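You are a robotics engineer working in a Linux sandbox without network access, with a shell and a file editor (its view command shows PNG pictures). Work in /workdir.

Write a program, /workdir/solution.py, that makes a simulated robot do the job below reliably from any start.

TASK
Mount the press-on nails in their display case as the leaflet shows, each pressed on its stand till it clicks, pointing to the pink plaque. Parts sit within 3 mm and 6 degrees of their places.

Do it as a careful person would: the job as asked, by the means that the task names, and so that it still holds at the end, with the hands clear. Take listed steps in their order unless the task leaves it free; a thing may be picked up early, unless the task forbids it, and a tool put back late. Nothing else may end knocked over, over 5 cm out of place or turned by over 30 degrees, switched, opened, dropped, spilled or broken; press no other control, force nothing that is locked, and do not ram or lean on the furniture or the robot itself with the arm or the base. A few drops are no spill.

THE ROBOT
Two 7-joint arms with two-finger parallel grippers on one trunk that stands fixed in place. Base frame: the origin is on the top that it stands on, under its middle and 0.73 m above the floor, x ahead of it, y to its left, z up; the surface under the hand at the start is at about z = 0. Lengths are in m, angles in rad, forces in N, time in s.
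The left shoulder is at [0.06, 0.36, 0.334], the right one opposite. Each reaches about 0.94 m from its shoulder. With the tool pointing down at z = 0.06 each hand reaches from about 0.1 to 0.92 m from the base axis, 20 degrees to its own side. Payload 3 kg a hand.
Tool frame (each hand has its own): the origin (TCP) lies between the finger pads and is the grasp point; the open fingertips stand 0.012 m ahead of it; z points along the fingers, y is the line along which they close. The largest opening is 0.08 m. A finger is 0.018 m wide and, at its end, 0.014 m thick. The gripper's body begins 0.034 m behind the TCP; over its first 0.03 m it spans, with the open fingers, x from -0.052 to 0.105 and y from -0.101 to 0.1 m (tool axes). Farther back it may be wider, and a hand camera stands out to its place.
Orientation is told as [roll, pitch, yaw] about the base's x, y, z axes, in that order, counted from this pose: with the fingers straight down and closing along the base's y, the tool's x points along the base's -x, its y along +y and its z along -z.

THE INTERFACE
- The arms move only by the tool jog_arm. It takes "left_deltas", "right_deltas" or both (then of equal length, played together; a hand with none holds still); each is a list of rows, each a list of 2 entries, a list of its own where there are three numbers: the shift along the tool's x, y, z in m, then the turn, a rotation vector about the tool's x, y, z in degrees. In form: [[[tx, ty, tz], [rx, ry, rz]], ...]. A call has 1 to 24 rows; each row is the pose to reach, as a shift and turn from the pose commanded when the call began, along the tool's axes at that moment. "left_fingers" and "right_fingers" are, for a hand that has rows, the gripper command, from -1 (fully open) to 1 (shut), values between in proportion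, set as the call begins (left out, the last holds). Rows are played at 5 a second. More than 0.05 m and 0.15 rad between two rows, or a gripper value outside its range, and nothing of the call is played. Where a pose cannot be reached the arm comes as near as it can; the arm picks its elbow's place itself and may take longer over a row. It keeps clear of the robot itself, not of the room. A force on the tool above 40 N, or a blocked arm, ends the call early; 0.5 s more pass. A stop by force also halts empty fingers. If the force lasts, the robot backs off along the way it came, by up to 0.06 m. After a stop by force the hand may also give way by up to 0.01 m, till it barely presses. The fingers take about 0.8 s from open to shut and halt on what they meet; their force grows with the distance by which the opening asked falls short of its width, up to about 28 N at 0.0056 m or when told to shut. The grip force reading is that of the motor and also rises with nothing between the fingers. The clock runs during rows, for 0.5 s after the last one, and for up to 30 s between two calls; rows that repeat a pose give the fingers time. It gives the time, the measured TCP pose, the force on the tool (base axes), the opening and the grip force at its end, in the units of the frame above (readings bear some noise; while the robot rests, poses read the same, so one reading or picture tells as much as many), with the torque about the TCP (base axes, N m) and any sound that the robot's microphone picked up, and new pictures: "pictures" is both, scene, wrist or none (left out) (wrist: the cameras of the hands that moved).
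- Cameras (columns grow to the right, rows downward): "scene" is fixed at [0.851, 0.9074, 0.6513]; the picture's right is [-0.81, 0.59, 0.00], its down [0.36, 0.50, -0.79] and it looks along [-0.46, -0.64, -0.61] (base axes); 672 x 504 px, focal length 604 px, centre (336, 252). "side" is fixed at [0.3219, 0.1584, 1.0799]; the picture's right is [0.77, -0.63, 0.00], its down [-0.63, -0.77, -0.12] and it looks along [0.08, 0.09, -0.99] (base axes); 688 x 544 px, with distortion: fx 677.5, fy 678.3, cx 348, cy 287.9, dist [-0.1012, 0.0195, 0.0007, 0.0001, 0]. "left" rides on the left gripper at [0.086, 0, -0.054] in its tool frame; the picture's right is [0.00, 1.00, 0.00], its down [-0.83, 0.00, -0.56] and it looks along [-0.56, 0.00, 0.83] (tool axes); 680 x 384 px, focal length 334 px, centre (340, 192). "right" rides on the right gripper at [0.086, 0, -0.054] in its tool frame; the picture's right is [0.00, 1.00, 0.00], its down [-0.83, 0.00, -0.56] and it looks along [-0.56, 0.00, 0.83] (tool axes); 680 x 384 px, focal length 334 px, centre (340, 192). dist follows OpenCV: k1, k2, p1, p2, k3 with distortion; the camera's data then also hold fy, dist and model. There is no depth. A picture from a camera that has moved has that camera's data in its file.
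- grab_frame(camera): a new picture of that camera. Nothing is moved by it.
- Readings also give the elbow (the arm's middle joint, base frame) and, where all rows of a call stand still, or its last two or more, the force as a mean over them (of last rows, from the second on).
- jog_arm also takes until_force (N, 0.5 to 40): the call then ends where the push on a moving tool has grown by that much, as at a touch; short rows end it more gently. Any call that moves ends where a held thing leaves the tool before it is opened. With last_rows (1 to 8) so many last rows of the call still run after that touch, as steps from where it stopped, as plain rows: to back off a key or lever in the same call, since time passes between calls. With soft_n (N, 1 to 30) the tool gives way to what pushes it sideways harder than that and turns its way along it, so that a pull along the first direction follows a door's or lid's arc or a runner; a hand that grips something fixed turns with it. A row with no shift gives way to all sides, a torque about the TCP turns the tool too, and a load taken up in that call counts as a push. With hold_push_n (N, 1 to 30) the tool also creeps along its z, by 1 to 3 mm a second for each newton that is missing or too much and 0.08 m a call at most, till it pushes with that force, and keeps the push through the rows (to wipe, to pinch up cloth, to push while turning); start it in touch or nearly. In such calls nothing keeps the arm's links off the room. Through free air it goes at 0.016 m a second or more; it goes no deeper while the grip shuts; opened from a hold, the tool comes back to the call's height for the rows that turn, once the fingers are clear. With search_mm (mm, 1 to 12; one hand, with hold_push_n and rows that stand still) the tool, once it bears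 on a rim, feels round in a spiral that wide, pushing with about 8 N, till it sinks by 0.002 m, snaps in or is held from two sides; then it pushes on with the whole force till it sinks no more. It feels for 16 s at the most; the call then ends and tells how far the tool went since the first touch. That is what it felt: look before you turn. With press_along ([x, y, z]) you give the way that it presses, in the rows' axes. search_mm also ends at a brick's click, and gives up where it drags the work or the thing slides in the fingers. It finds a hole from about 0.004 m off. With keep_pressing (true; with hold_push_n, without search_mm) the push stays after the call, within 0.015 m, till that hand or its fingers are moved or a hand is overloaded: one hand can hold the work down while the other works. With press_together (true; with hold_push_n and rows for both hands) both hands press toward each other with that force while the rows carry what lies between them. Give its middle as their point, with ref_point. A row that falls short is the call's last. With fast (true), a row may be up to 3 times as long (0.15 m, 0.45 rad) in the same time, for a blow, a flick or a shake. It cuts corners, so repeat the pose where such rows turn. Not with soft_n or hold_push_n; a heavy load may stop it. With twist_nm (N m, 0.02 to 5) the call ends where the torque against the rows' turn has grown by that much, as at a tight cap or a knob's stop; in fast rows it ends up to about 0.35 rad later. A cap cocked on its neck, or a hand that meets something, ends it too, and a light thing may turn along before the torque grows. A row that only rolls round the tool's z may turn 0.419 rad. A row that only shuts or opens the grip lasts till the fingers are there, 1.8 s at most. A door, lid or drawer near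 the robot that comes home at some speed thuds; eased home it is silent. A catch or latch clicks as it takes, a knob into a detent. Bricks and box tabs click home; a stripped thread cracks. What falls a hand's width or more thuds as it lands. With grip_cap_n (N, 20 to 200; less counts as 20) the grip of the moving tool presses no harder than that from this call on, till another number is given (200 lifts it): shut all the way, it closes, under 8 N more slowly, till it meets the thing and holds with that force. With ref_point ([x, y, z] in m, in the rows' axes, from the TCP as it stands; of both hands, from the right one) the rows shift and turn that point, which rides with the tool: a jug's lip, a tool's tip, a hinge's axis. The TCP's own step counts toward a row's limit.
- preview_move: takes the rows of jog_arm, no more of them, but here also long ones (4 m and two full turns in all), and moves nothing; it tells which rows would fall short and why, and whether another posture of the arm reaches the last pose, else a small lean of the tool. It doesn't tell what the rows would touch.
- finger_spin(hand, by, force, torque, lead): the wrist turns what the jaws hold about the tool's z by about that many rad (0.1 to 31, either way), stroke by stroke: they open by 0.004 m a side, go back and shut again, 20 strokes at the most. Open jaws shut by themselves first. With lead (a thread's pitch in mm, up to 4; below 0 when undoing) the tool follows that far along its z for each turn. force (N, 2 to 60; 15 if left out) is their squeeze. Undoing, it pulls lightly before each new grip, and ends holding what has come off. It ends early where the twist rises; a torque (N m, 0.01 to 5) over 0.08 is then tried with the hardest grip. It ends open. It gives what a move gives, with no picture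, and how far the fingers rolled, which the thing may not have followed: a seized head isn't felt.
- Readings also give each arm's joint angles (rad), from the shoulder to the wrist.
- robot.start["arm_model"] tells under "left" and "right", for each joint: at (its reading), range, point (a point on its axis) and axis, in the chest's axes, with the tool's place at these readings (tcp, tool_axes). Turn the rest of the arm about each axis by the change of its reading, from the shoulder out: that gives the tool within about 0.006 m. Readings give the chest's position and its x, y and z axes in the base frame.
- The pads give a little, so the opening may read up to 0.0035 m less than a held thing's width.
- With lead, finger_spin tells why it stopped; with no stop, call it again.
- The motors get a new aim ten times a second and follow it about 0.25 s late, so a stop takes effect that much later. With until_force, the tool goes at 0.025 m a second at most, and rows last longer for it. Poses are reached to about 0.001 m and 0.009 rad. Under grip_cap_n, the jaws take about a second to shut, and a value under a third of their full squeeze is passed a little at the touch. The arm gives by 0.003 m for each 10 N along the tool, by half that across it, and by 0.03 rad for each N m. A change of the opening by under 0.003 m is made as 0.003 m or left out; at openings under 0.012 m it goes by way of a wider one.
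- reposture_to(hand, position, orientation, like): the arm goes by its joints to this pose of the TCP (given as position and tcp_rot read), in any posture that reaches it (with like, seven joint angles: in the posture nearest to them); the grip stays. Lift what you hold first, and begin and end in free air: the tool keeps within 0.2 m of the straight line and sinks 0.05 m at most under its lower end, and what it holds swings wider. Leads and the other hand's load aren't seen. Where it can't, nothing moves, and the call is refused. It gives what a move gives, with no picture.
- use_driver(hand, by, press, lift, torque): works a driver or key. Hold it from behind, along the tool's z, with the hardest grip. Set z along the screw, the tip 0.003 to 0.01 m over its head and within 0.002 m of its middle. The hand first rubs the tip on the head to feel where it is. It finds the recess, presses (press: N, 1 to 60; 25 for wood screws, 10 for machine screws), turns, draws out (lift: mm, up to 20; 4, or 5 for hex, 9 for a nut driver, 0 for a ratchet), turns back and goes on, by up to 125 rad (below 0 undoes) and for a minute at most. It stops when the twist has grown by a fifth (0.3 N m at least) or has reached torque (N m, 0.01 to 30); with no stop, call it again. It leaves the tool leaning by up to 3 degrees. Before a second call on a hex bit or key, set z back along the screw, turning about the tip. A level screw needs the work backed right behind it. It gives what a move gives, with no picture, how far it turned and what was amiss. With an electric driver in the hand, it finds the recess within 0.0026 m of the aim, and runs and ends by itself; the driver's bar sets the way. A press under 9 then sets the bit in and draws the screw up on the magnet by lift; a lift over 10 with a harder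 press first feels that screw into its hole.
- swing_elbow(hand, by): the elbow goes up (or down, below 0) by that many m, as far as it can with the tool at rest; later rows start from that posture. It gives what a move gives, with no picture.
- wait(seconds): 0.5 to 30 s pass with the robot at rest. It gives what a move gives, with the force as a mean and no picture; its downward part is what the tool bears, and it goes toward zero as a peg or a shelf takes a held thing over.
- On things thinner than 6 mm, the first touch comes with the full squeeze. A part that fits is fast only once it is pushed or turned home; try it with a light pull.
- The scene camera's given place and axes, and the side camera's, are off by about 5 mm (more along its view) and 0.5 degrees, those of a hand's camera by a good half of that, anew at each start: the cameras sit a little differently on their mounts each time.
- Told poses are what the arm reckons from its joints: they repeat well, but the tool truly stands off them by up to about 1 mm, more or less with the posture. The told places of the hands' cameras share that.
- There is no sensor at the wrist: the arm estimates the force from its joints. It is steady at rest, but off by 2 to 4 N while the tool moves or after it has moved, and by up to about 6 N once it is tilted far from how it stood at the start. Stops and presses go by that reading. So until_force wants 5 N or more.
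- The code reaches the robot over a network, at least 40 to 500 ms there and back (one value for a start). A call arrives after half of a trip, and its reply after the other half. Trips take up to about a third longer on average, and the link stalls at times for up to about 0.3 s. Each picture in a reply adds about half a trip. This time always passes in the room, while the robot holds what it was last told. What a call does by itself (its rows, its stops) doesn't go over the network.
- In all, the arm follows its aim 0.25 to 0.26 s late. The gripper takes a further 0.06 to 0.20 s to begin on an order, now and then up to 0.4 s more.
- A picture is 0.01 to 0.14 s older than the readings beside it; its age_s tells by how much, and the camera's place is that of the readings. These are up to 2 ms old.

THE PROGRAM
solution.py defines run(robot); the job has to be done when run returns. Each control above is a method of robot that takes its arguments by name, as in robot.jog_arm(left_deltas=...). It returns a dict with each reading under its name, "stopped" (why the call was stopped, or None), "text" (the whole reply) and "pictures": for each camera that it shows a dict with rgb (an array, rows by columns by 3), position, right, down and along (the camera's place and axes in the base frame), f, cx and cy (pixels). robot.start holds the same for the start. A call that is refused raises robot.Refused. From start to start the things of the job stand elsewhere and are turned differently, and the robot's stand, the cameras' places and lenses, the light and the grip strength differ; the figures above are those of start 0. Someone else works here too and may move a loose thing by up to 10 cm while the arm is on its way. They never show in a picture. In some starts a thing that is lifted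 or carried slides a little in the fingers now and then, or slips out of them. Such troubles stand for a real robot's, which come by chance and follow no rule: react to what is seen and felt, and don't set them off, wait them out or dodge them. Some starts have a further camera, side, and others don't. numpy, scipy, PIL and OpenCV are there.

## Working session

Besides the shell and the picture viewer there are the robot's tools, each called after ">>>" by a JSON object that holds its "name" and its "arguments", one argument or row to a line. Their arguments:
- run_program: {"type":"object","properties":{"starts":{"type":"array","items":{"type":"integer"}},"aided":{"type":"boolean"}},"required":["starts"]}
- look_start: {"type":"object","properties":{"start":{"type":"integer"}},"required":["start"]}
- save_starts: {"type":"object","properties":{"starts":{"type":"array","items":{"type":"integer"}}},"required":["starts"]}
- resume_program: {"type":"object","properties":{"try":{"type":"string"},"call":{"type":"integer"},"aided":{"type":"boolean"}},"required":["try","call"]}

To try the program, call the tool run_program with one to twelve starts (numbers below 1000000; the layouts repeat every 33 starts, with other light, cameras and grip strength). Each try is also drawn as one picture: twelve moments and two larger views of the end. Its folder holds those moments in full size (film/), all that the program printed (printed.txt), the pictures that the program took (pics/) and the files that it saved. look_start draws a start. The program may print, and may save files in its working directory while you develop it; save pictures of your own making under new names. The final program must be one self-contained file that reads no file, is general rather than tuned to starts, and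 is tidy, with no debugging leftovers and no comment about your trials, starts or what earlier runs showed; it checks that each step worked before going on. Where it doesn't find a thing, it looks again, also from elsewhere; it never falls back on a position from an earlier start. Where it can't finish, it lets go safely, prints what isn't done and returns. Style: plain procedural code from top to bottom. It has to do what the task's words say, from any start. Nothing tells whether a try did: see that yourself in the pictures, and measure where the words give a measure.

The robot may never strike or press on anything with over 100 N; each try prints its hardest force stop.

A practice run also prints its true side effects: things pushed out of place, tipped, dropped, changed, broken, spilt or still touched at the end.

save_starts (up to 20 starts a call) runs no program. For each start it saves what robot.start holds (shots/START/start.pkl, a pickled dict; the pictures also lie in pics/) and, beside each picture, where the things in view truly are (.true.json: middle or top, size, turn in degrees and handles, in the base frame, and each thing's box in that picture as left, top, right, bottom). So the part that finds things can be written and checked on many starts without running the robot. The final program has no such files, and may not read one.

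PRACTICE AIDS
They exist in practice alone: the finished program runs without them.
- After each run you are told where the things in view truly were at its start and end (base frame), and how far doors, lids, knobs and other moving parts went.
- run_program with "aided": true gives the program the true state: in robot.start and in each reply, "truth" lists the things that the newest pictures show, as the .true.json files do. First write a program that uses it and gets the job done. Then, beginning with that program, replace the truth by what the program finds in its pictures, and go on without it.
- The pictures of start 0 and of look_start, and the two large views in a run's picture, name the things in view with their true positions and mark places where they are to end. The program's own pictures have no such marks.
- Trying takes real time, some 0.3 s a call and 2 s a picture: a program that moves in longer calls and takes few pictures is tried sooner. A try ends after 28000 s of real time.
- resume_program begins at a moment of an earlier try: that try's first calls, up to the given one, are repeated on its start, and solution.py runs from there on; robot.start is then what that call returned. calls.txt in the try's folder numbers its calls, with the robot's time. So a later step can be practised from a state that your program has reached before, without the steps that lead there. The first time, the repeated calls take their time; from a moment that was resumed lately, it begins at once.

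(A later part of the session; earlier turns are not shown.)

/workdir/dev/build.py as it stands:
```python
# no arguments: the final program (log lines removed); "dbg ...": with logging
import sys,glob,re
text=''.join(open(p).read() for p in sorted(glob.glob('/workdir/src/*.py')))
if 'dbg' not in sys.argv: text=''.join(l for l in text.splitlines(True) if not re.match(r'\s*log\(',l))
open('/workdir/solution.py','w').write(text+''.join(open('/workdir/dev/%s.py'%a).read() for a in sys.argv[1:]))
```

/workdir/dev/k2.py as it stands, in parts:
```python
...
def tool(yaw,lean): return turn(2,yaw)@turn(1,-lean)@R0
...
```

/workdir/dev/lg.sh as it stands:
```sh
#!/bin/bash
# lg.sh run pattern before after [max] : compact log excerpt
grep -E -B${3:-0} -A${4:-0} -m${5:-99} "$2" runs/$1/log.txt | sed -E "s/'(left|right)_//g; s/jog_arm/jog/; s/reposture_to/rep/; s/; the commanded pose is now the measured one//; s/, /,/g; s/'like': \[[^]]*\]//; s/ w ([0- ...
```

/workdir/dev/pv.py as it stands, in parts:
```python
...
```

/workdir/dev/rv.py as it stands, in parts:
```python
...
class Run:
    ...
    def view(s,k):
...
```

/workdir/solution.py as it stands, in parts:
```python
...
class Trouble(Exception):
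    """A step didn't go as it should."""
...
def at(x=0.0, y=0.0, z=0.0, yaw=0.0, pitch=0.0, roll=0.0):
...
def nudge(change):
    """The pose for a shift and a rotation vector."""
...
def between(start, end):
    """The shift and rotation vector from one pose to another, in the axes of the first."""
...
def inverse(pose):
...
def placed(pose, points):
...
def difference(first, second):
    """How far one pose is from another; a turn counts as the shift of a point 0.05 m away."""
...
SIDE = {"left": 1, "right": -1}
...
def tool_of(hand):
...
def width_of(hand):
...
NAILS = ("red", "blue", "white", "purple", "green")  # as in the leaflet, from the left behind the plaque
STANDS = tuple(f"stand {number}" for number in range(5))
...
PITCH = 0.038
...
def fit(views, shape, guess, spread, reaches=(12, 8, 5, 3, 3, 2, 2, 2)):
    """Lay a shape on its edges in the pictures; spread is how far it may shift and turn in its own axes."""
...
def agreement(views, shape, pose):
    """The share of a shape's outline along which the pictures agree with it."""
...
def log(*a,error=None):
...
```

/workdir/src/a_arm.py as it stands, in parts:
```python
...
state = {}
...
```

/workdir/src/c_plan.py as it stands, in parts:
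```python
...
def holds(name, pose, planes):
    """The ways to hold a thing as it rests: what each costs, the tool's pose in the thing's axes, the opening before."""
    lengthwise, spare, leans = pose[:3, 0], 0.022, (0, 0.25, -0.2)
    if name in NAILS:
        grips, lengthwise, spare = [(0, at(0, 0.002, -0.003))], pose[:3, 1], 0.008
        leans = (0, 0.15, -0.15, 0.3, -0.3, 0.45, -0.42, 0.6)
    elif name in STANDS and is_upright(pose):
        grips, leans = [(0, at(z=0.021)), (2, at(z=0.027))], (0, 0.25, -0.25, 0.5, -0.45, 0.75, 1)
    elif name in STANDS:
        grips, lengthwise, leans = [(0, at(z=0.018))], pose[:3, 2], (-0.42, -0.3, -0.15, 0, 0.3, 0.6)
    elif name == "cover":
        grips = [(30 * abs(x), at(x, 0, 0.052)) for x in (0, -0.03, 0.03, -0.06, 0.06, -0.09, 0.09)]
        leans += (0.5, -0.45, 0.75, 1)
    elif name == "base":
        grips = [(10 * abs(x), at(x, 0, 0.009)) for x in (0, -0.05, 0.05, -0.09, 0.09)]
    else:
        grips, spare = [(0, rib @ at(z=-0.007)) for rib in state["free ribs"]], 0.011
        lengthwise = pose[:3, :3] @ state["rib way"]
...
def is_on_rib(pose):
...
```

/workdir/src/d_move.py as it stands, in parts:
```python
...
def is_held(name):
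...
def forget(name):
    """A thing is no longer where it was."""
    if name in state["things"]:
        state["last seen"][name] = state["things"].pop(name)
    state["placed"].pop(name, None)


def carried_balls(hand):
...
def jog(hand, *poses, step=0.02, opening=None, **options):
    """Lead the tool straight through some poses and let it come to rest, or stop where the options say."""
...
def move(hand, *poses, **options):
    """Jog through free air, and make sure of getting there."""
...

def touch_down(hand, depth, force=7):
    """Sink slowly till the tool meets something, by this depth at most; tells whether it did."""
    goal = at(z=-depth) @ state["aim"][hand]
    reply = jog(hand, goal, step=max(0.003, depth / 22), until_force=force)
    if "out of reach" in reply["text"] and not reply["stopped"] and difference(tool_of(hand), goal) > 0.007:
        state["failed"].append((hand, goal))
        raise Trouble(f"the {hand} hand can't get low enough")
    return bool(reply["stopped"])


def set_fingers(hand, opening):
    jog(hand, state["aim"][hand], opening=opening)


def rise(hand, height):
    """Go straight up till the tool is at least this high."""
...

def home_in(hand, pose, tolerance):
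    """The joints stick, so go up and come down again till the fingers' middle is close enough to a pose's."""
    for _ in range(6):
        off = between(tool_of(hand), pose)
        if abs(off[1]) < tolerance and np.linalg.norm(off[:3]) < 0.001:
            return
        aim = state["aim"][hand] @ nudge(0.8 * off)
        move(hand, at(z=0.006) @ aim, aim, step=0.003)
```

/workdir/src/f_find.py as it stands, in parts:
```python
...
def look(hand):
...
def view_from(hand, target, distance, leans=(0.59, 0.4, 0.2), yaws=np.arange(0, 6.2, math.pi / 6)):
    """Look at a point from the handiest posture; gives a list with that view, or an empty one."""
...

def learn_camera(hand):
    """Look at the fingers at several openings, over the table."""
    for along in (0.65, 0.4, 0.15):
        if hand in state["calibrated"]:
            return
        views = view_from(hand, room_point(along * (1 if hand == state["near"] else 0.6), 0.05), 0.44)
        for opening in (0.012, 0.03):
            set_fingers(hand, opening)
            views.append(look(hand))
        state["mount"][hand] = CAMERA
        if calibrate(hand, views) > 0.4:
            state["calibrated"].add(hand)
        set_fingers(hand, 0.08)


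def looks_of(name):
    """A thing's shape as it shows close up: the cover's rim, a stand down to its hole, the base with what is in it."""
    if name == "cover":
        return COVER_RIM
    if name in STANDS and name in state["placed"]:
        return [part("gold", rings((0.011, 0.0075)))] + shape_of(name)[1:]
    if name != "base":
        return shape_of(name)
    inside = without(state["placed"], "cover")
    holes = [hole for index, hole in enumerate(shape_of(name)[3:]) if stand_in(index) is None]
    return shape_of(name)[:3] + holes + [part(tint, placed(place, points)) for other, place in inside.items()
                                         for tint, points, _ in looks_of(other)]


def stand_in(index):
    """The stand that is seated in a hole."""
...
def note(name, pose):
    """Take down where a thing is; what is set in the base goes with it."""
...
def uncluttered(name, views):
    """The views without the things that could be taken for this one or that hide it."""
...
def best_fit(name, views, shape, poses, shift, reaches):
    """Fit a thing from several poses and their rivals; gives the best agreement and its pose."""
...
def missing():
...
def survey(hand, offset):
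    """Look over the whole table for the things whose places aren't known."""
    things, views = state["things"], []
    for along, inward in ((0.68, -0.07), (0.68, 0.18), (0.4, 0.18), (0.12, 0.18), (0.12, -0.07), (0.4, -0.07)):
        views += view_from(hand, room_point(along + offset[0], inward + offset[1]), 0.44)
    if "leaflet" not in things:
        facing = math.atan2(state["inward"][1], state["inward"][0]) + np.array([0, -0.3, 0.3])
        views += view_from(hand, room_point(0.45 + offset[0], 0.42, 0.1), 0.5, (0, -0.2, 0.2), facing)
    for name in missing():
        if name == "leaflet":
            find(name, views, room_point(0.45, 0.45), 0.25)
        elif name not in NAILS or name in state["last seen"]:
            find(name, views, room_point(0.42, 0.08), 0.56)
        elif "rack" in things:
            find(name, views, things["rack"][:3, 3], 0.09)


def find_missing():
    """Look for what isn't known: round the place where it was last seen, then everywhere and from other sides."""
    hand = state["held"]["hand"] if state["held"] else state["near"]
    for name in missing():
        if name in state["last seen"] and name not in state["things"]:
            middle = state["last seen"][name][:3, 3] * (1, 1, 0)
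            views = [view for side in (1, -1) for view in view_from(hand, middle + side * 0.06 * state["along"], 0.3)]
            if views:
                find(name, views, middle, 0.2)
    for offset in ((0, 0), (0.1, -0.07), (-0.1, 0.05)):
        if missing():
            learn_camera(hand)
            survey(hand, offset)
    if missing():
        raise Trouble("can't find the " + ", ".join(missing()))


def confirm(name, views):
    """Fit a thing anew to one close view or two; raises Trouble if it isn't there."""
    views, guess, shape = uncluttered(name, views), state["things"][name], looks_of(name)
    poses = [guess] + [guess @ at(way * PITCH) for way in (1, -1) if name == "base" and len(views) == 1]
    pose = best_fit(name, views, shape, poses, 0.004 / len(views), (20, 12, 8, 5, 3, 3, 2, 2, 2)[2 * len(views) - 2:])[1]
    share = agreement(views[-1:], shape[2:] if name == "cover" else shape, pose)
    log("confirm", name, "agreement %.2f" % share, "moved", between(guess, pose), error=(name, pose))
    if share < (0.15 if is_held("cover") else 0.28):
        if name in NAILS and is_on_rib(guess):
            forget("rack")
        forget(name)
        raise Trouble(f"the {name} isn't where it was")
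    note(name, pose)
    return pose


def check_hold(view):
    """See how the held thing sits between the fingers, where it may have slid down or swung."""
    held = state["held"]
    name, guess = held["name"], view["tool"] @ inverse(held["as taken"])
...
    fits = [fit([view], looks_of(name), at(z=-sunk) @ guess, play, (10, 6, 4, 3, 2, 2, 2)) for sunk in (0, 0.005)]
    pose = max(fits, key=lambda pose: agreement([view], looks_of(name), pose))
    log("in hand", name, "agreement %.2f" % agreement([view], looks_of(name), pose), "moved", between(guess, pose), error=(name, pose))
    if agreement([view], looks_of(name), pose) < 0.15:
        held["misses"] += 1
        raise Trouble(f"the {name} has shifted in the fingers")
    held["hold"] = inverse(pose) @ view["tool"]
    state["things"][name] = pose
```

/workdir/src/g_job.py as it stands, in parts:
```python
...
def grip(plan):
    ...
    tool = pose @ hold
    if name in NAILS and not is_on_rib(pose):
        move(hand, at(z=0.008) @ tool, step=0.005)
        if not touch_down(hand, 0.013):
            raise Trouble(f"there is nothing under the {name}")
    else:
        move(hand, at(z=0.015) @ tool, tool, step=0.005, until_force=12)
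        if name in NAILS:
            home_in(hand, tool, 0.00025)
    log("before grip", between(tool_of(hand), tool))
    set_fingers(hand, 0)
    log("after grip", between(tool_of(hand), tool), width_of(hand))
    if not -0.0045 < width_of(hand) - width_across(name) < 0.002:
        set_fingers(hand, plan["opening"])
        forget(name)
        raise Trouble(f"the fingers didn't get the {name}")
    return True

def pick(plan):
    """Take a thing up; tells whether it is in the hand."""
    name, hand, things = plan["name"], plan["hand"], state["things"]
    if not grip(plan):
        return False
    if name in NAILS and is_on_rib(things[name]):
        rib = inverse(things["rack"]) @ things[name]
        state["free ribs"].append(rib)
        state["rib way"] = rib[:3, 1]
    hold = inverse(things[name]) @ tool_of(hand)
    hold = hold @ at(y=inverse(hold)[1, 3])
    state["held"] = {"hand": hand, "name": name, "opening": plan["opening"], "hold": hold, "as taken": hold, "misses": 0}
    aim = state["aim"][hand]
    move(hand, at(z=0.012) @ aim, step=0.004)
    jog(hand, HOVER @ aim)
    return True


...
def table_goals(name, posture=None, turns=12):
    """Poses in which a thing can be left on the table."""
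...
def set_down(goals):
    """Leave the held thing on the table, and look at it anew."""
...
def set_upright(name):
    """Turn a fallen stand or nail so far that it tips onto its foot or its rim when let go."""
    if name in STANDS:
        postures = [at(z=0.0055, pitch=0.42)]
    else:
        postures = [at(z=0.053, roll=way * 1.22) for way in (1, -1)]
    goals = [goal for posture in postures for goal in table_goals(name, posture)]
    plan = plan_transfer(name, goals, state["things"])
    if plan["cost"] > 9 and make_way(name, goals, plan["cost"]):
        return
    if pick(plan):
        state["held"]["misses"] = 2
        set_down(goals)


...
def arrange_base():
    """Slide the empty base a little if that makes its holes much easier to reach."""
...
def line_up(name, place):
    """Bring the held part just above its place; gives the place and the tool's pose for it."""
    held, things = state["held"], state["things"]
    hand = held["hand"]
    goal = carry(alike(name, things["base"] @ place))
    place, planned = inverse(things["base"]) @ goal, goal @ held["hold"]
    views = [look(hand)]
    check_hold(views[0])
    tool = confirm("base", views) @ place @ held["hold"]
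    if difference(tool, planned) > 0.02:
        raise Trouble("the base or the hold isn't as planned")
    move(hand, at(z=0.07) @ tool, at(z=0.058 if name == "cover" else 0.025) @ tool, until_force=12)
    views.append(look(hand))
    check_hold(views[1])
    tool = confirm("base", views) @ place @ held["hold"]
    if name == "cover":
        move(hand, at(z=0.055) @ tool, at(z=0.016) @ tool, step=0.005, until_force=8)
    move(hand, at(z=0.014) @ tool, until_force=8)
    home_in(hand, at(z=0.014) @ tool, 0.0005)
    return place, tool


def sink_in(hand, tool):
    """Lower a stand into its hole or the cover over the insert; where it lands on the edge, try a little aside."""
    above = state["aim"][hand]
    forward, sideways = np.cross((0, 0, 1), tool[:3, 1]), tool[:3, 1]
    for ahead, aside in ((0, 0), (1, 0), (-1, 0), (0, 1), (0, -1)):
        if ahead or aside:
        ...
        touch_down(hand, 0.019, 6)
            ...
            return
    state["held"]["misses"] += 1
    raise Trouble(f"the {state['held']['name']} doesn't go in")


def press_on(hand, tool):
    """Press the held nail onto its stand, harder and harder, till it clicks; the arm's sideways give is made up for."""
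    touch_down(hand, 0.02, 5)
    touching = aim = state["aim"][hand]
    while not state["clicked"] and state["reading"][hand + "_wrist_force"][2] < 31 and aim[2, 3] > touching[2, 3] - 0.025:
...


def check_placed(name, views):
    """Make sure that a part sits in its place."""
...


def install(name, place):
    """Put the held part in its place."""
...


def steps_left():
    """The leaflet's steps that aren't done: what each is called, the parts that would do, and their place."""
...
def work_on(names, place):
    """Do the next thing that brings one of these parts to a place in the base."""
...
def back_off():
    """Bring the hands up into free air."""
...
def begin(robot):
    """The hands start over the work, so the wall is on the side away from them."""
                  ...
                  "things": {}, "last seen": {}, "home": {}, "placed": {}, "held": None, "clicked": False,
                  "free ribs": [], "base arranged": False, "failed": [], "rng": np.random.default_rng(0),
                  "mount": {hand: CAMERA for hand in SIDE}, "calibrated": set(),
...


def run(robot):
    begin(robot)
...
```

```bash
cd /workdir && head -16 runs/032_start29/printed.txt; grep -c . runs/032_start29/log.txt; grep "in hand\|confirm" runs/032_start29/log.txt | sed -n '3,12p' | cut -c1-160
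```

```text
way 1.6 tilt 0.20 off (0, 0) [-0.3 1.2 -5.5 mm 0.1 -0.0 -0.1 deg] [-0.4, -2.0, 5.5]
    base moved [-0.1 0.0 -0.4 mm -0.0 0.0 -0.2 deg] tilt 0
way 1.6 tilt 0.20 off (0.0013, 0) [-0.9 2.4 -0.2 mm -0.2 -0.1 0.0 deg] [0.7, -0.4, 0.0]
    base moved [-0.4 1.3 0.1 mm -0.0 0.0 -0.5 deg] tilt 1
way 1.6 tilt 0.20 off (-0.0013, 0) [0.1 1.2 -6.0 mm 0.0 -0.1 0.0 deg] [1.8, -2.1, 4.4]
    base moved [-0.1 0.3 -0.1 mm -0.0 0.0 0.1 deg] tilt 1
way 1.6 tilt 0.20 off (0, 0.0013) [2.0 4.2 -6.6 mm -0.4 0.0 0.1 deg] [-0.3, 0.7, 7.3]
    base moved [-0.0 -0.4 0.0 mm -0.0 0.0 -0.2 deg] tilt 1
way 1.6 tilt 0.20 off (0, -0.0013) [-1.0 -0.3 0.0 mm 0.3 -0.0 -0.3 deg] [0.2, -0.2, 0.4]
    base moved [0.4 -0.2 -0.2 mm -0.0 -0.1 0.4 deg] tilt 1
way 1.6 tilt 0.20 off (0.001, 0.001) [-0.9 2.8 -0.3 mm 0.2 0.1 0.1 deg] [0.8, -0.4, 0.6]
    base moved [-0.3 1.2 0.1 mm -0.0 -0.1 -0.6 deg] tilt 2
way 1.6 tilt 0.20 off (-0.001, -0.001) [0.6 0.1 0.0 mm -0.1 -0.3 0.1 deg] [2.0, -2.7, 4.1]
    base moved [-0.7 -0.4 0.0 mm -0.0 -0.0 0.1 deg] tilt 1
way 0.0 tilt 0.25 off (0, 0) [-1.5 0.7 -0.2 mm -0.4 -0.1 0.2 deg] [1.1, -1.4, 0.0]
    base moved [0.3 0.0 -0.1 mm -0.0 0.1 -0.4 deg] tilt 1
340
# in hand stand 1 agreement 0.46 moved [0.0 0.0 -0.1 mm -0.0 -0.0 -0.0 deg] | err -0.9 0.7 1.2 yaw 0 tilt 0 true tilt 0
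# in hand stand 1 agreement 0.46 moved [0.0 0.0 -0.0 mm -0.0 -0.0 -0.0 deg] | err -0.3 -0.2 0.6 yaw 0 tilt 0 true tilt 0
# in hand stand 1 agreement 0.46 moved [0.0 -0.0 -0.1 mm -0.0 -0.0 0.0 deg] | err 0.2 0.2 0.9 yaw 0 tilt 0 true tilt 1
# in hand stand 1 agreement 0.48 moved [0.1 -0.0 -0.3 mm -0.1 0.0 -0.0 deg] | err -0.2 -0.5 0.8 yaw 0 tilt 0 true tilt 1
# in hand stand 1 agreement 0.47 moved [0.0 0.0 -0.0 mm -0.0 -0.0 0.0 deg] | err -0.4 -0.2 0.5 yaw 0 tilt 0 true tilt 1
# in hand stand 1 agreement 0.48 moved [0.1 0.0 -0.1 mm -0.0 0.0 -0.0 deg] | err -0.3 -0.5 0.9 yaw 0 tilt 0 true tilt 1
# in hand stand 1 agreement 0.52 moved [0.1 -0.0 -0.2 mm -0.1 0.0 -0.0 deg] | err -0.4 0.3 0.3 yaw 0 tilt 0 true tilt 2
# in hand stand 1 agreement 0.47 moved [0.0 -0.0 0.1 mm -0.0 -0.0 -0.0 deg] | err -0.6 0.4 0.6 yaw 0 tilt 0 true tilt 1
# in hand stand 1 agreement 0.50 moved [0.0 -0.0 -0.0 mm -0.0 -0.0 0.0 deg] | err -0.5 0.1 0.2 yaw 0 tilt 0 true tilt 1
# in hand stand 1 agreement 0.62 moved [-0.1 0.0 -0.3 mm -0.0 0.0 0.0 deg] | err -0.5 -0.0 -0.3 yaw 0 tilt 0 true tilt 3
```

```bash
cd /workdir && for r in runs/029* runs/030*; do grep "^# lowered 0 0" $r/log.txt | tr -d '[' | awk '{printf "(%s %s %s) ", $5,$6,($7>3.2?"X":"")} END {print ""}' ; done; grep -h -B7 "^# lowered 0 0" runs/029*/log.txt runs/030*/log.txt | grep -c "(6, \[\["
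```

```text
(0.3 -0.1 ) 
(0.7 0.3 ) (-0.0 0.3 ) (0.3 -0.1 ) 
(0.3 0.1 ) (0.3 -0.8 X) (0.9 -0.5 ) (0.2 -0.5 X) (0.0 -0.1 ) 
(0.4 -0.1 X) (0.8 -0.1 ) (1.1 -0.5 ) (0.6 -0.1 ) (1.2 0.8 ) 
(-0.1 -0.2 X) (0.4 0.2 ) (0.5 0.0 ) (0.4 -0.2 ) (0.9 0.4 ) (0.3 0.1 ) 
(0.6 -0.2 ) (-0.5 -0.0 ) (1.8 0.1 X) (1.1 -0.6 ) (-0.2 -0.6 ) (-1.1 0.1 ) 
(0.5 0.2 ) (-0.0 0.1 ) (0.6 -0.1 ) (0.4 -0.2 ) (-0.3 0.4 ) (-0.0 -0.5 X) (-0.2 -0.1 ) 
(-0.1 0.1 X) (-0.1 0.1 X) 
14
```

```bash
cd /workdir && W=170 dev/lg.sh 030_start13 "^# plan cover" 0 60 | grep "^#\|picture" | grep -v fits; echo; W=150 dev/lg.sh 030_start13 "^# plan blue" 0 400 1 | grep "in hand\|picture\|TROUBLE\|press\|placed" | grep -B1 -v picture | grep -v '^--' | head -60
```

```text
# plan cover right cost 0.6 lean -0.00
376 picture 89 right
# confirm cover agreement 0.43 moved [0.9 0.3 -0.0 mm 0.0 -0.0 0.6 deg] | err -0.6 0.1 -0.1 yaw -0 tilt 0 true tilt 0
378 picture 90 right
# confirm cover agreement 0.81 moved [-0.0 -0.1 -0.0 mm 0.0 0.0 0.1 deg] | err -0.6 -0.0 -0.1 yaw -0 tilt 0 true tilt 0
# before grip [-0.0 -0.0 -0.5 mm 0.1 -0.1 -0.2 deg]
# after grip [-0.0 -0.0 -0.5 mm 0.2 -0.1 0.0 deg] 0.054
383 picture 91 right
# in hand cover agreement 0.81 moved [0.1 -0.1 -0.4 mm 0.0 -0.2 -0.1 deg] | err -0.7 -0.6 0.2 yaw -0 tilt 0 true tilt 0
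# carry cost 0.0
386 picture 92 right
# in hand cover agreement 0.81 moved [-0.5 -0.1 0.2 mm 0.0 -0.1 -0.1 deg] | err 0.5 0.8 0.3 yaw 0 tilt 0 true tilt 0
# confirm base agreement 0.45 moved [-0.3 -0.1 -0.1 mm -0.0 0.0 0.0 deg] | err -0.0 -1.2 6.0 yaw -0 tilt 0 true tilt 0
388 picture 93 right
# in hand cover agreement 0.79 moved [-0.6 0.1 -1.2 mm 0.0 -0.8 -0.2 deg] | err 0.7 1.0 -0.9 yaw -0 tilt 1 true tilt 0
# confirm base agreement 0.34 moved [0.2 0.0 -0.5 mm 0.0 0.0 -0.0 deg] | err -0.2 -1.3 5.6 yaw -0 tilt 0 true tilt 0
# lowered 0 0 [-1.1 0.1 1.0 mm 0.0 0.1 -0.1 deg]
395 picture 94 right
# confirm base agreement 0.25 moved [-0.3 -0.2 -0.1 mm -0.0 0.0 0.1 deg] | err -0.1 -0.9 5.5 yaw -0 tilt 0 true tilt 0
# TROUBLE cover the base isn't where it was

195 picture 54 right
# in hand blue agreement 0.00 moved [-0.0 -0.0 -5.0 mm 0.0 -0.0 -0.0 deg] | err -0.4 0.5 -5.7 yaw -0 tilt 0 true tilt 1
# TROUBLE blue nail the blue has shifted in the fingers
198 picture 55 right
# in hand blue agreement 0.64 moved [0.0 -0.2 -1.0 mm -0.7 -0.0 0.6 deg] | err -1.0 1.8 -1.6 yaw 0 tilt 1 true tilt 5
200 picture 56 right
# in hand blue agreement 0.63 moved [0.0 -0.3 -1.1 mm -0.7 -0.0 0.5 deg] | err -1.4 1.4 -1.1 yaw 1 tilt 0 true tilt 5
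# press [0.4 0.5 1.2 mm -0.2 0.0 -0.2 deg] [-3.4,-3.1,4.8] False
# press [1.0 0.6 0.8 mm -0.2 0.0 -0.2 deg] [-4.0,-1.6,8.3] False
# press [1.4 0.6 0.3 mm -0.3 0.1 -0.1 deg] [-3.5,-1.3,10.7] False
# press [1.4 0.8 0.2 mm -0.5 0.1 0.0 deg] [-4.3,-0.8,14.2] False
# press [-0.2 1.0 -0.1 mm -0.5 0.1 -0.1 deg] [-3.7,-0.8,17.6] False
# press [0.1 0.9 -0.3 mm -0.6 0.1 -0.1 deg] [-3.7,-0.9,21.4] False
# press [0.6 1.3 -0.4 mm -0.7 0.1 -0.1 deg] [-3.7,-2.4,24.6] False
# press [0.7 0.6 -0.9 mm -0.9 0.3 -0.0 deg] [-5.5,-4.3,29.5] False
# press [0.2 0.6 -1.1 mm -1.0 0.3 -0.1 deg] [-3.4,-2.8,31.6] False
# TROUBLE blue nail the blue nail didn't click
241 picture 61 right
# in hand blue agreement 0.55 moved [0.0 -0.0 0.4 mm -0.0 -0.0 0.6 deg] | err 0.2 -0.2 0.4 yaw 0 tilt 2 true tilt 1
244 picture 62 right
# in hand blue agreement 0.71 moved [0.0 0.0 0.4 mm -0.3 -0.0 0.6 deg] | err 0.2 -0.1 0.5 yaw -0 tilt 1 true tilt 1
246 picture 63 right
# in hand blue agreement 0.70 moved [0.0 0.0 0.4 mm -0.3 -0.0 0.5 deg] | err 0.1 0.0 0.0 yaw 0 tilt 0 true tilt 1
# press [0.4 0.2 2.1 mm -0.3 0.3 0.1 deg] [-2.8,-1.6,1.9] False
# press [0.1 0.9 1.7 mm -0.4 0.3 0.1 deg] [-3.4,-1.7,5.7] False
# press [0.2 1.1 1.6 mm -0.5 0.3 0.1 deg] [-3.4,-1.9,8.9] False
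# press [0.9 0.9 1.8 mm -0.3 0.2 0.0 deg] [-1.9,-2.5,13.1] False
# press [0.8 1.4 1.6 mm -0.5 0.3 0.0 deg] [-2.4,-1.9,17.7] False
# press [0.1 0.1 0.9 mm -0.6 0.3 0.1 deg] [-3.8,-2.8,20.5] True
259 picture 64 right
# placed blue agreement 0.80 [0.5 -1.2 -0.0 mm 0.0 0.0 0.3 deg] | err 1.2 0.0 -1.0 yaw -0 tilt 0 true tilt 0
270 picture 67 right
# in hand white agreement 0.00 moved [0.0 0.0 0.0 mm 0.0 0.0 0.0 deg] | err 0.4 0.8 -0.2 yaw 1 tilt 0 true tilt 2
# TROUBLE white nail the white has shifted in the fingers
273 picture 68 right
# in hand white agreement 0.13 moved [0.0 -0.0 0.2 mm 0.2 0.0 -0.2 deg] | err -0.3 -0.5 -0.0 yaw 1 tilt 0 true tilt 3
# TROUBLE white nail the white has shifted in the fingers
301 picture 73 right
# in hand white agreement 0.70 moved [0.1 0.0 0.2 mm -0.3 -0.0 0.8 deg] | err -0.2 0.4 -0.4 yaw 0 tilt 1 true tilt 1
304 picture 74 right
# in hand white agreement 0.49 moved [-0.0 -0.1 0.0 mm 0.1 0.0 0.2 deg] | err 0.3 0.2 -0.2 yaw -0 tilt 0 true tilt 1
306 picture 75 right
# in hand white agreement 0.38 moved [-0.0 -0.1 0.0 mm 0.2 0.0 0.2 deg] | err -0.4 0.4 -0.7 yaw 0 tilt 0 true tilt 0
# press [-0.1 0.0 1.3 mm -0.4 0.1 0.2 deg] [0.4,0.5,3.8] False
# press [0.2 0.9 1.0 mm -0.4 0.1 0.2 deg] [-0.5,-1.9,8.2] False
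# press [0.1 0.9 1.0 mm -0.5 0.3 0.2 deg] [-0.8,-2.5,11.6] False
# press [0.3 0.9 0.9 mm -0.4 0.0 0.2 deg] [-0.2,-3.4,16.9] False
# press [0.3 0.9 0.0 mm -0.4 0.0 0.2 deg] [-1.0,-2.3,16.4] True
318 picture 76 right
# placed white agreement 0.48 [-0.3 -1.1 0.0 mm 0.0 -0.0 0.6 deg] | err -0.3 -0.5 -0.8 yaw -0 tilt 0 true tilt 0
329 picture 79 right
# in hand purple agreement 0.31 moved [-0.1 -0.0 0.5 mm -0.1 0.0 -0.6 deg] | err -0.2 -0.1 1.1 yaw 0 tilt 0 true tilt 2
332 picture 80 right
# in hand purple agreement 0.34 moved [-0.1 -0.0 0.5 mm -0.1 -0.0 -0.6 deg] | err -0.3 0.7 0.5 yaw -0 tilt 0 true tilt 3
334 picture 81 right
# in hand purple agreement 0.26 moved [-0.0 0.1 -0.3 mm -0.7 -0.0 -0.9 deg] | err -0.5 0.1 -0.8 yaw -1 tilt 1 true tilt 3
# press [0.1 -0.1 1.0 mm 0.0 0.2 -0.3 deg] [-1.7,-3.1,2.6] False
# press [0.2 0.4 1.0 mm -0.1 0.2 -0.2 deg] [-3.1,-2.5,6.5] False
# press [0.3 0.8 0.8 mm -0.2 0.3 -0.2 deg] [-3.0,-3.9,10.7] False
# press [0.2 0.8 -0.1 mm -0.2 0.3 -0.2 deg] [-3.1,-2.7,14.3] True
```

```bash
cd /workdir/dev && B=260,190,160,130 Z=2 T=1 C=4 N=blue,white python3 pv.py 030_start13 54 55 67 68 75 94; python3 - <<'E'
import sys; sys.path.insert(0,'/workdir/dev')
from rv import *
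r=Run('030_start13')
for k in (54,55,67,68,75):
    v=r.view(k-1); print(k,state['table tint'],state['held']['hold'][:3,3])
E
```

```text
54 {'left': array([0.24, 0.03, 4.65], dtype=float32), 'right': array([0.17, 0.04, 5.11], dtype=float32)} [0. 0. 0.]
55 {'left': array([0.24, 0.03, 4.65], dtype=float32), 'right': array([0.19, 0.03, 4.84], dtype=float32)} [0. 0. 0.]
67 {'left': array([0.25, 0.03, 4.86], dtype=float32), 'right': array([0.17, 0.04, 5.  ], dtype=float32)} [0. 0. 0.]
68 {'left': array([0.25, 0.03, 4.86], dtype=float32), 'right': array([0.23, 0.02, 4.75], dtype=float32)} [0. 0. 0.]
75 {'left': array([0.25, 0.03, 4.76], dtype=float32), 'right': array([0.19, 0.03, 4.73], dtype=float32)} [0.   0.   0.01]
```

View /tmp/v.png

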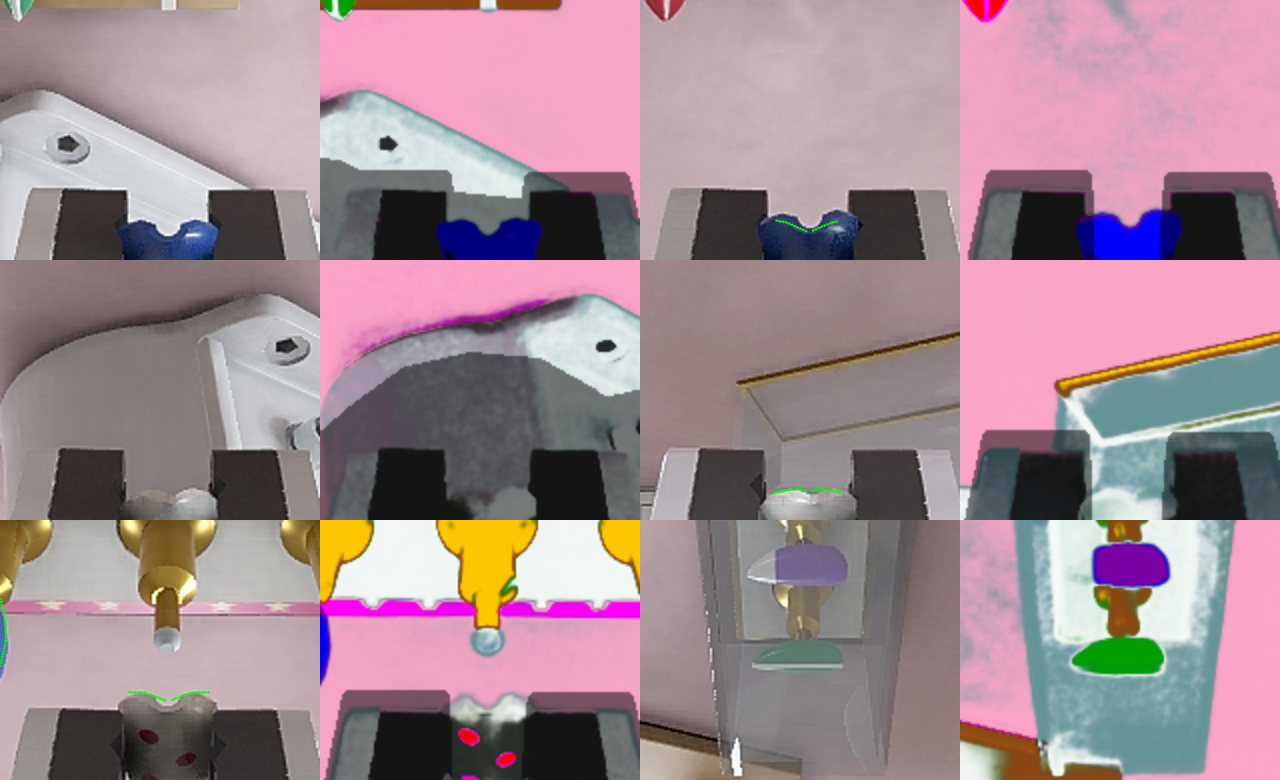

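```bash
cd /workdir && python3 - <<'E'
s=open('src/c_plan.py').read()
s=s.replace("grips, lengthwise, leans = [(0, at(z=0.018))]","grips, lengthwise, leans = [(0, at(z=0.0225))]")
open('src/c_plan.py','w').write(s)

s=open('src/d_move.py').read()
old=s[s.index("def touch_down("):s.index("def set_fingers(")]
new='''def touch_down(hand, depth, force=6):
    """Sink slowly till the tool meets something, by this depth at most; tells whether it did."""
    goal = at(z=-depth) @ state["aim"][hand]
    reply = jog(hand, goal, step=max(0.0015, depth / 22), until_force=force)
    if "out of reach" in reply["text"] and not reply["stopped"] and difference(tool_of(hand), goal) > 0.007:
        state["failed"].append((hand, goal))
        raise Trouble(f"the {hand} hand can't get low enough")
    return bool(reply["stopped"])


'''
s=s.replace(old,new)
old=s[s.index("def home_in("):]
new='''def home_in(hand, pose, along, across):
    """The joints stick, so go up and come down again till the tool is this close to a pose, along the fingers and across."""
    for _ in range(6):
        off = between(tool_of(hand), pose)
        if abs(off[1]) < across and math.hypot(off[0], off[2] / 2) < along:
            return
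        aim = state["aim"][hand] @ nudge(0.8 * off)
        move(hand, at(z=0.006) @ aim, aim, step=0.003)
'''
s=s.replace(old,new)
s=s.replace('''    state["placed"].pop(name, None)
''','''    state["placed"].pop(name, None)
    state["inspected"] = False
''')
open('src/d_move.py','w').write(s)

s=open('src/f_find.py').read()
old=s[s.index("def confirm("):]
new='''def confirm(name, views):
    """Fit a thing anew to one close view or two; raises Trouble if it isn't there."""
    views, guess, shape = uncluttered(name, views), state["things"][name], looks_of(name)
    shift, reaches = 0.004 / len(views), (20, 12, 8, 5, 3, 3, 2, 2, 2)[2 * len(views) - 2:]
    share, pose = best_fit(name, views, shape, [guess], shift, reaches)
    if name == "base" and len(views) == 1:
        rival_share, rival = best_fit(name, views, shape, [guess @ at(PITCH), guess @ at(-PITCH)], shift, reaches)
        pose = rival if rival_share > share + 0.12 else pose
    share = agreement(views[-1:], shape[2:] if name == "cover" and len(views) > 1 else shape, pose)
    log("confirm", name, "agreement %.2f" % share, "moved", between(guess, pose), error=(name, pose))
    if share < (0.15 if is_held("cover") or "cover" in state["placed"] else 0.28):
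        if name in NAILS and is_on_rib(guess):
            forget("rack")
        forget(name)
        raise Trouble(f"the {name} isn't where it was")
    note(name, pose)
    return pose


def check_hold(view):
    """See how the held thing sits between the fingers, where it may have slid or swung."""
    held = state["held"]
    name, guess = held["name"], view["tool"] @ inverse(held["as taken"])
    play = ([0.0003, 0.0002, 0.003, 0.005, 0.005, 0] if name in STANDS else
            [0.0003, 0.0008, 0.002, 0.02, 0.01, 0.05] if name in NAILS else [0.003, 0.0003, 0.003, 0.002, 0.05, 0.005])
    fits = [fit([view], looks_of(name), at(z=-sunk) @ guess, play, (10, 6, 4, 3, 2, 2, 2)) for sunk in (0, 0.005)]
    shares = [agreement([view], looks_of(name), pose) for pose in fits]
    pose = fits[int(shares[1] > shares[0] + 0.03)]
    log("in hand", name, "agreement %.2f %.2f" % tuple(shares), "moved", between(guess, pose), error=(name, pose))
    if max(shares) > 0.25:
        held["hold"] = inverse(pose) @ view["tool"]
        state["things"][name] = pose
    elif name == "cover":
        held["misses"] += 1
        raise Trouble("the cover has shifted in the fingers")


def views_round(point, distance):
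    """Two views of a point from above, from different sides."""
    hand = state["near"]
    return [view for side in (1, -1) for view in view_from(hand, point + side * 0.2 * distance * state["along"], distance)]


def is_in_place(name, views):
    """Whether the pictures show a part where it was set."""
    expected = state["things"][name]
    pose = fit(views, looks_of(name), expected, [0.003, 0.003, 0.0003, 0.005, 0.005, 0.1 * (name not in STANDS)], (10, 6, 4, 3, 2, 2))
    share, off = agreement(views, looks_of(name), pose), between(expected, pose)
    log("placed", name, "agreement %.2f" % share, off, error=(name, expected))
    return share > 0.22 and np.linalg.norm(off[:2]) < 0.003 and abs(off[5]) < 0.1


def check_placed(name, views):
    """Make sure that a part sits in its place; in case of doubt, look again from close by."""
    if views and is_in_place(name, views):
        return
    views = views_round(state["things"][name][:3, 3], 0.2)
    confirm("base", views)
    if not is_in_place(name, views):
        forget(name)
        raise Trouble(f"the {name} isn't in its place")


def inspect_base():
    """Make sure that everything that was set in the base is still there."""
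    views = views_round(placed(state["things"]["base"], (0, 0, 0.03)), 0.26)
    confirm("base", views)
    for index, nail in enumerate(NAILS):
        if stand_in(index):
            check_placed(nail if nail in state["placed"] else stand_in(index), views)
    state["inspected"] = True
'''
s=s.replace(old,new)
s=s.replace('''            views = [view for side in (1, -1) for view in view_from(hand, middle + side * 0.06 * state["along"], 0.3)]
''','''            views = views_round(middle, 0.3)
''')
s=s.replace('''    hand = state["near"]
    return [view for''','''    hand = looking_hand()
    return [view for''')
s=s.replace('''    hand = state["held"]["hand"] if state["held"] else state["near"]
    for name in missing():''','''    for name in missing():''').replace('''            learn_camera(hand)
            survey(hand, offset)''','''            survey(looking_hand(), offset)''')
s=s.replace('''def looks_of(name):''','''def looking_hand():
    """The hand to look with, its camera ready."""
    hand = state["held"]["hand"] if state["held"] else state["near"]
    learn_camera(hand)
    return hand


def looks_of(name):''')
s=s.replace('''        if hand in state["calibrated"]:
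            return
''','''        if hand in state["calibrated"] or state["held"]:
            return
''')
open('src/f_find.py','w').write(s)

s=open('src/g_job.py').read()
s=s.replace("home_in(hand, tool, 0.00025)","home_in(hand, tool, 0.0008, 0.00025)")
old=s[s.index('''    move(hand, at(z=0.014) @ tool, until_force=8)'''):s.index("def press_on(")]
new='''    move(hand, at(z=0.017) @ tool, at(z=0.0105) @ tool, step=0.004, until_force=8)
    home_in(hand, at(z=0.0105) @ tool, 0.0004, 0.0004)
    return place, tool


def sink_in(hand, tool):
    """Lower a stand into its hole or the cover over the insert; where it lands on the edge, try a little aside."""
    above = state["aim"][hand]
    for way in (None, 0, 3, 1.5, 4.5, 0.75, 3.75, 2.25, 5.25):
        if way is not None:
            aside = at(0.0011 * math.cos(way * math.pi / 3), 0.0011 * math.sin(way * math.pi / 3)) @ above
            move(hand, above, at(z=0.003) @ aside, aside, step=0.003)
        touch_down(hand, 0.0145, 5)
        log("lowered", way, between(tool_of(hand), tool))
        if tool_of(hand)[2, 3] < tool[2, 3] + 0.0032:
            return
    state["held"]["misses"] += 1
    raise Trouble(f"the {state['held']['name']} doesn't go in")


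'''
s=s.replace(old,new)
s=s.replace("touch_down(hand, 0.02, 5)\n    touching","touch_down(hand, 0.016, 5)\n    touching")
s=s.replace('''        state["held"]["misses"] += 1
        raise Trouble(f"the {state['held']['name']} nail didn't click")''','''        state["held"]["misses"] += 2
        raise Trouble(f"the {state['held']['name']} nail didn't click")''')
old=s[s.index("def check_placed("):s.index("def install(")]
s=s.replace(old,"")
s=s.replace('''    if pick(plan):
        check_hold(look(plan["hand"]))
''','''    pick(plan)
''')
s=s.replace('''    confirm("base", views)
    check_placed(name, views)
''','''    confirm("base", views)
    check_placed(name, views)
    state["inspected"] &= name != NAILS[-1]
''')
s=s.replace('''"base arranged": False,''','''"base arranged": False, "inspected": True,''')
old=s[s.index("def run("):]
new='''def finish():
    """Leave the hands empty and clear of everything."""
    try:
        back_off()
        if state["held"]:
            set_down(table_goals(state["held"]["name"]))
    except Trouble as trouble:
        print(trouble)
    if state["held"]:
        hand = state["held"]["hand"]
        state["held"] = None
        while tool_of(hand)[2, 3] > 0.02 and not jog(hand, at(z=-0.03) @ state["aim"][hand], step=0.002, until_force=6)["stopped"]:
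            pass
        set_fingers(hand, min(width_of(hand) + 0.008, 0.08))
    for hand in SIDE:
        rise(hand, 0.2)


def run(robot):
    begin(robot)
    for hand in SIDE:
        rise(hand, 0.34)
    effort = {}
    while steps_left():
        step, names, place = steps_left()[0]
        effort[step] = effort.get(step, 0) + 1
        if effort[step] > 30:
            break
        try:
            back_off()
            find_missing()
            if not state["base arranged"]:
                arrange_base()
            elif state["placed"] and not state["inspected"] and not state["held"]:
                inspect_base()
            else:
                work_on(names, place)
        except Trouble as trouble:
            print(f"{step}: {trouble}")
            log("TROUBLE", step, trouble)
            effort[step] += 9 if str(trouble).startswith("can't find") else 1
    finish()
    if steps_left():
        print("Not done: " + ", ".join(step for step, _, _ in steps_left()))
'''
s=s.replace(old,new)
open('src/g_job.py','w').write(s)
E
python3 dev/build.py dbg; python3 -c "import ast;ast.parse(open('/workdir/solution.py').read())"; python3 -m pyflakes solution.py 2>/dev/null | head
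```

```text
(no output)
```

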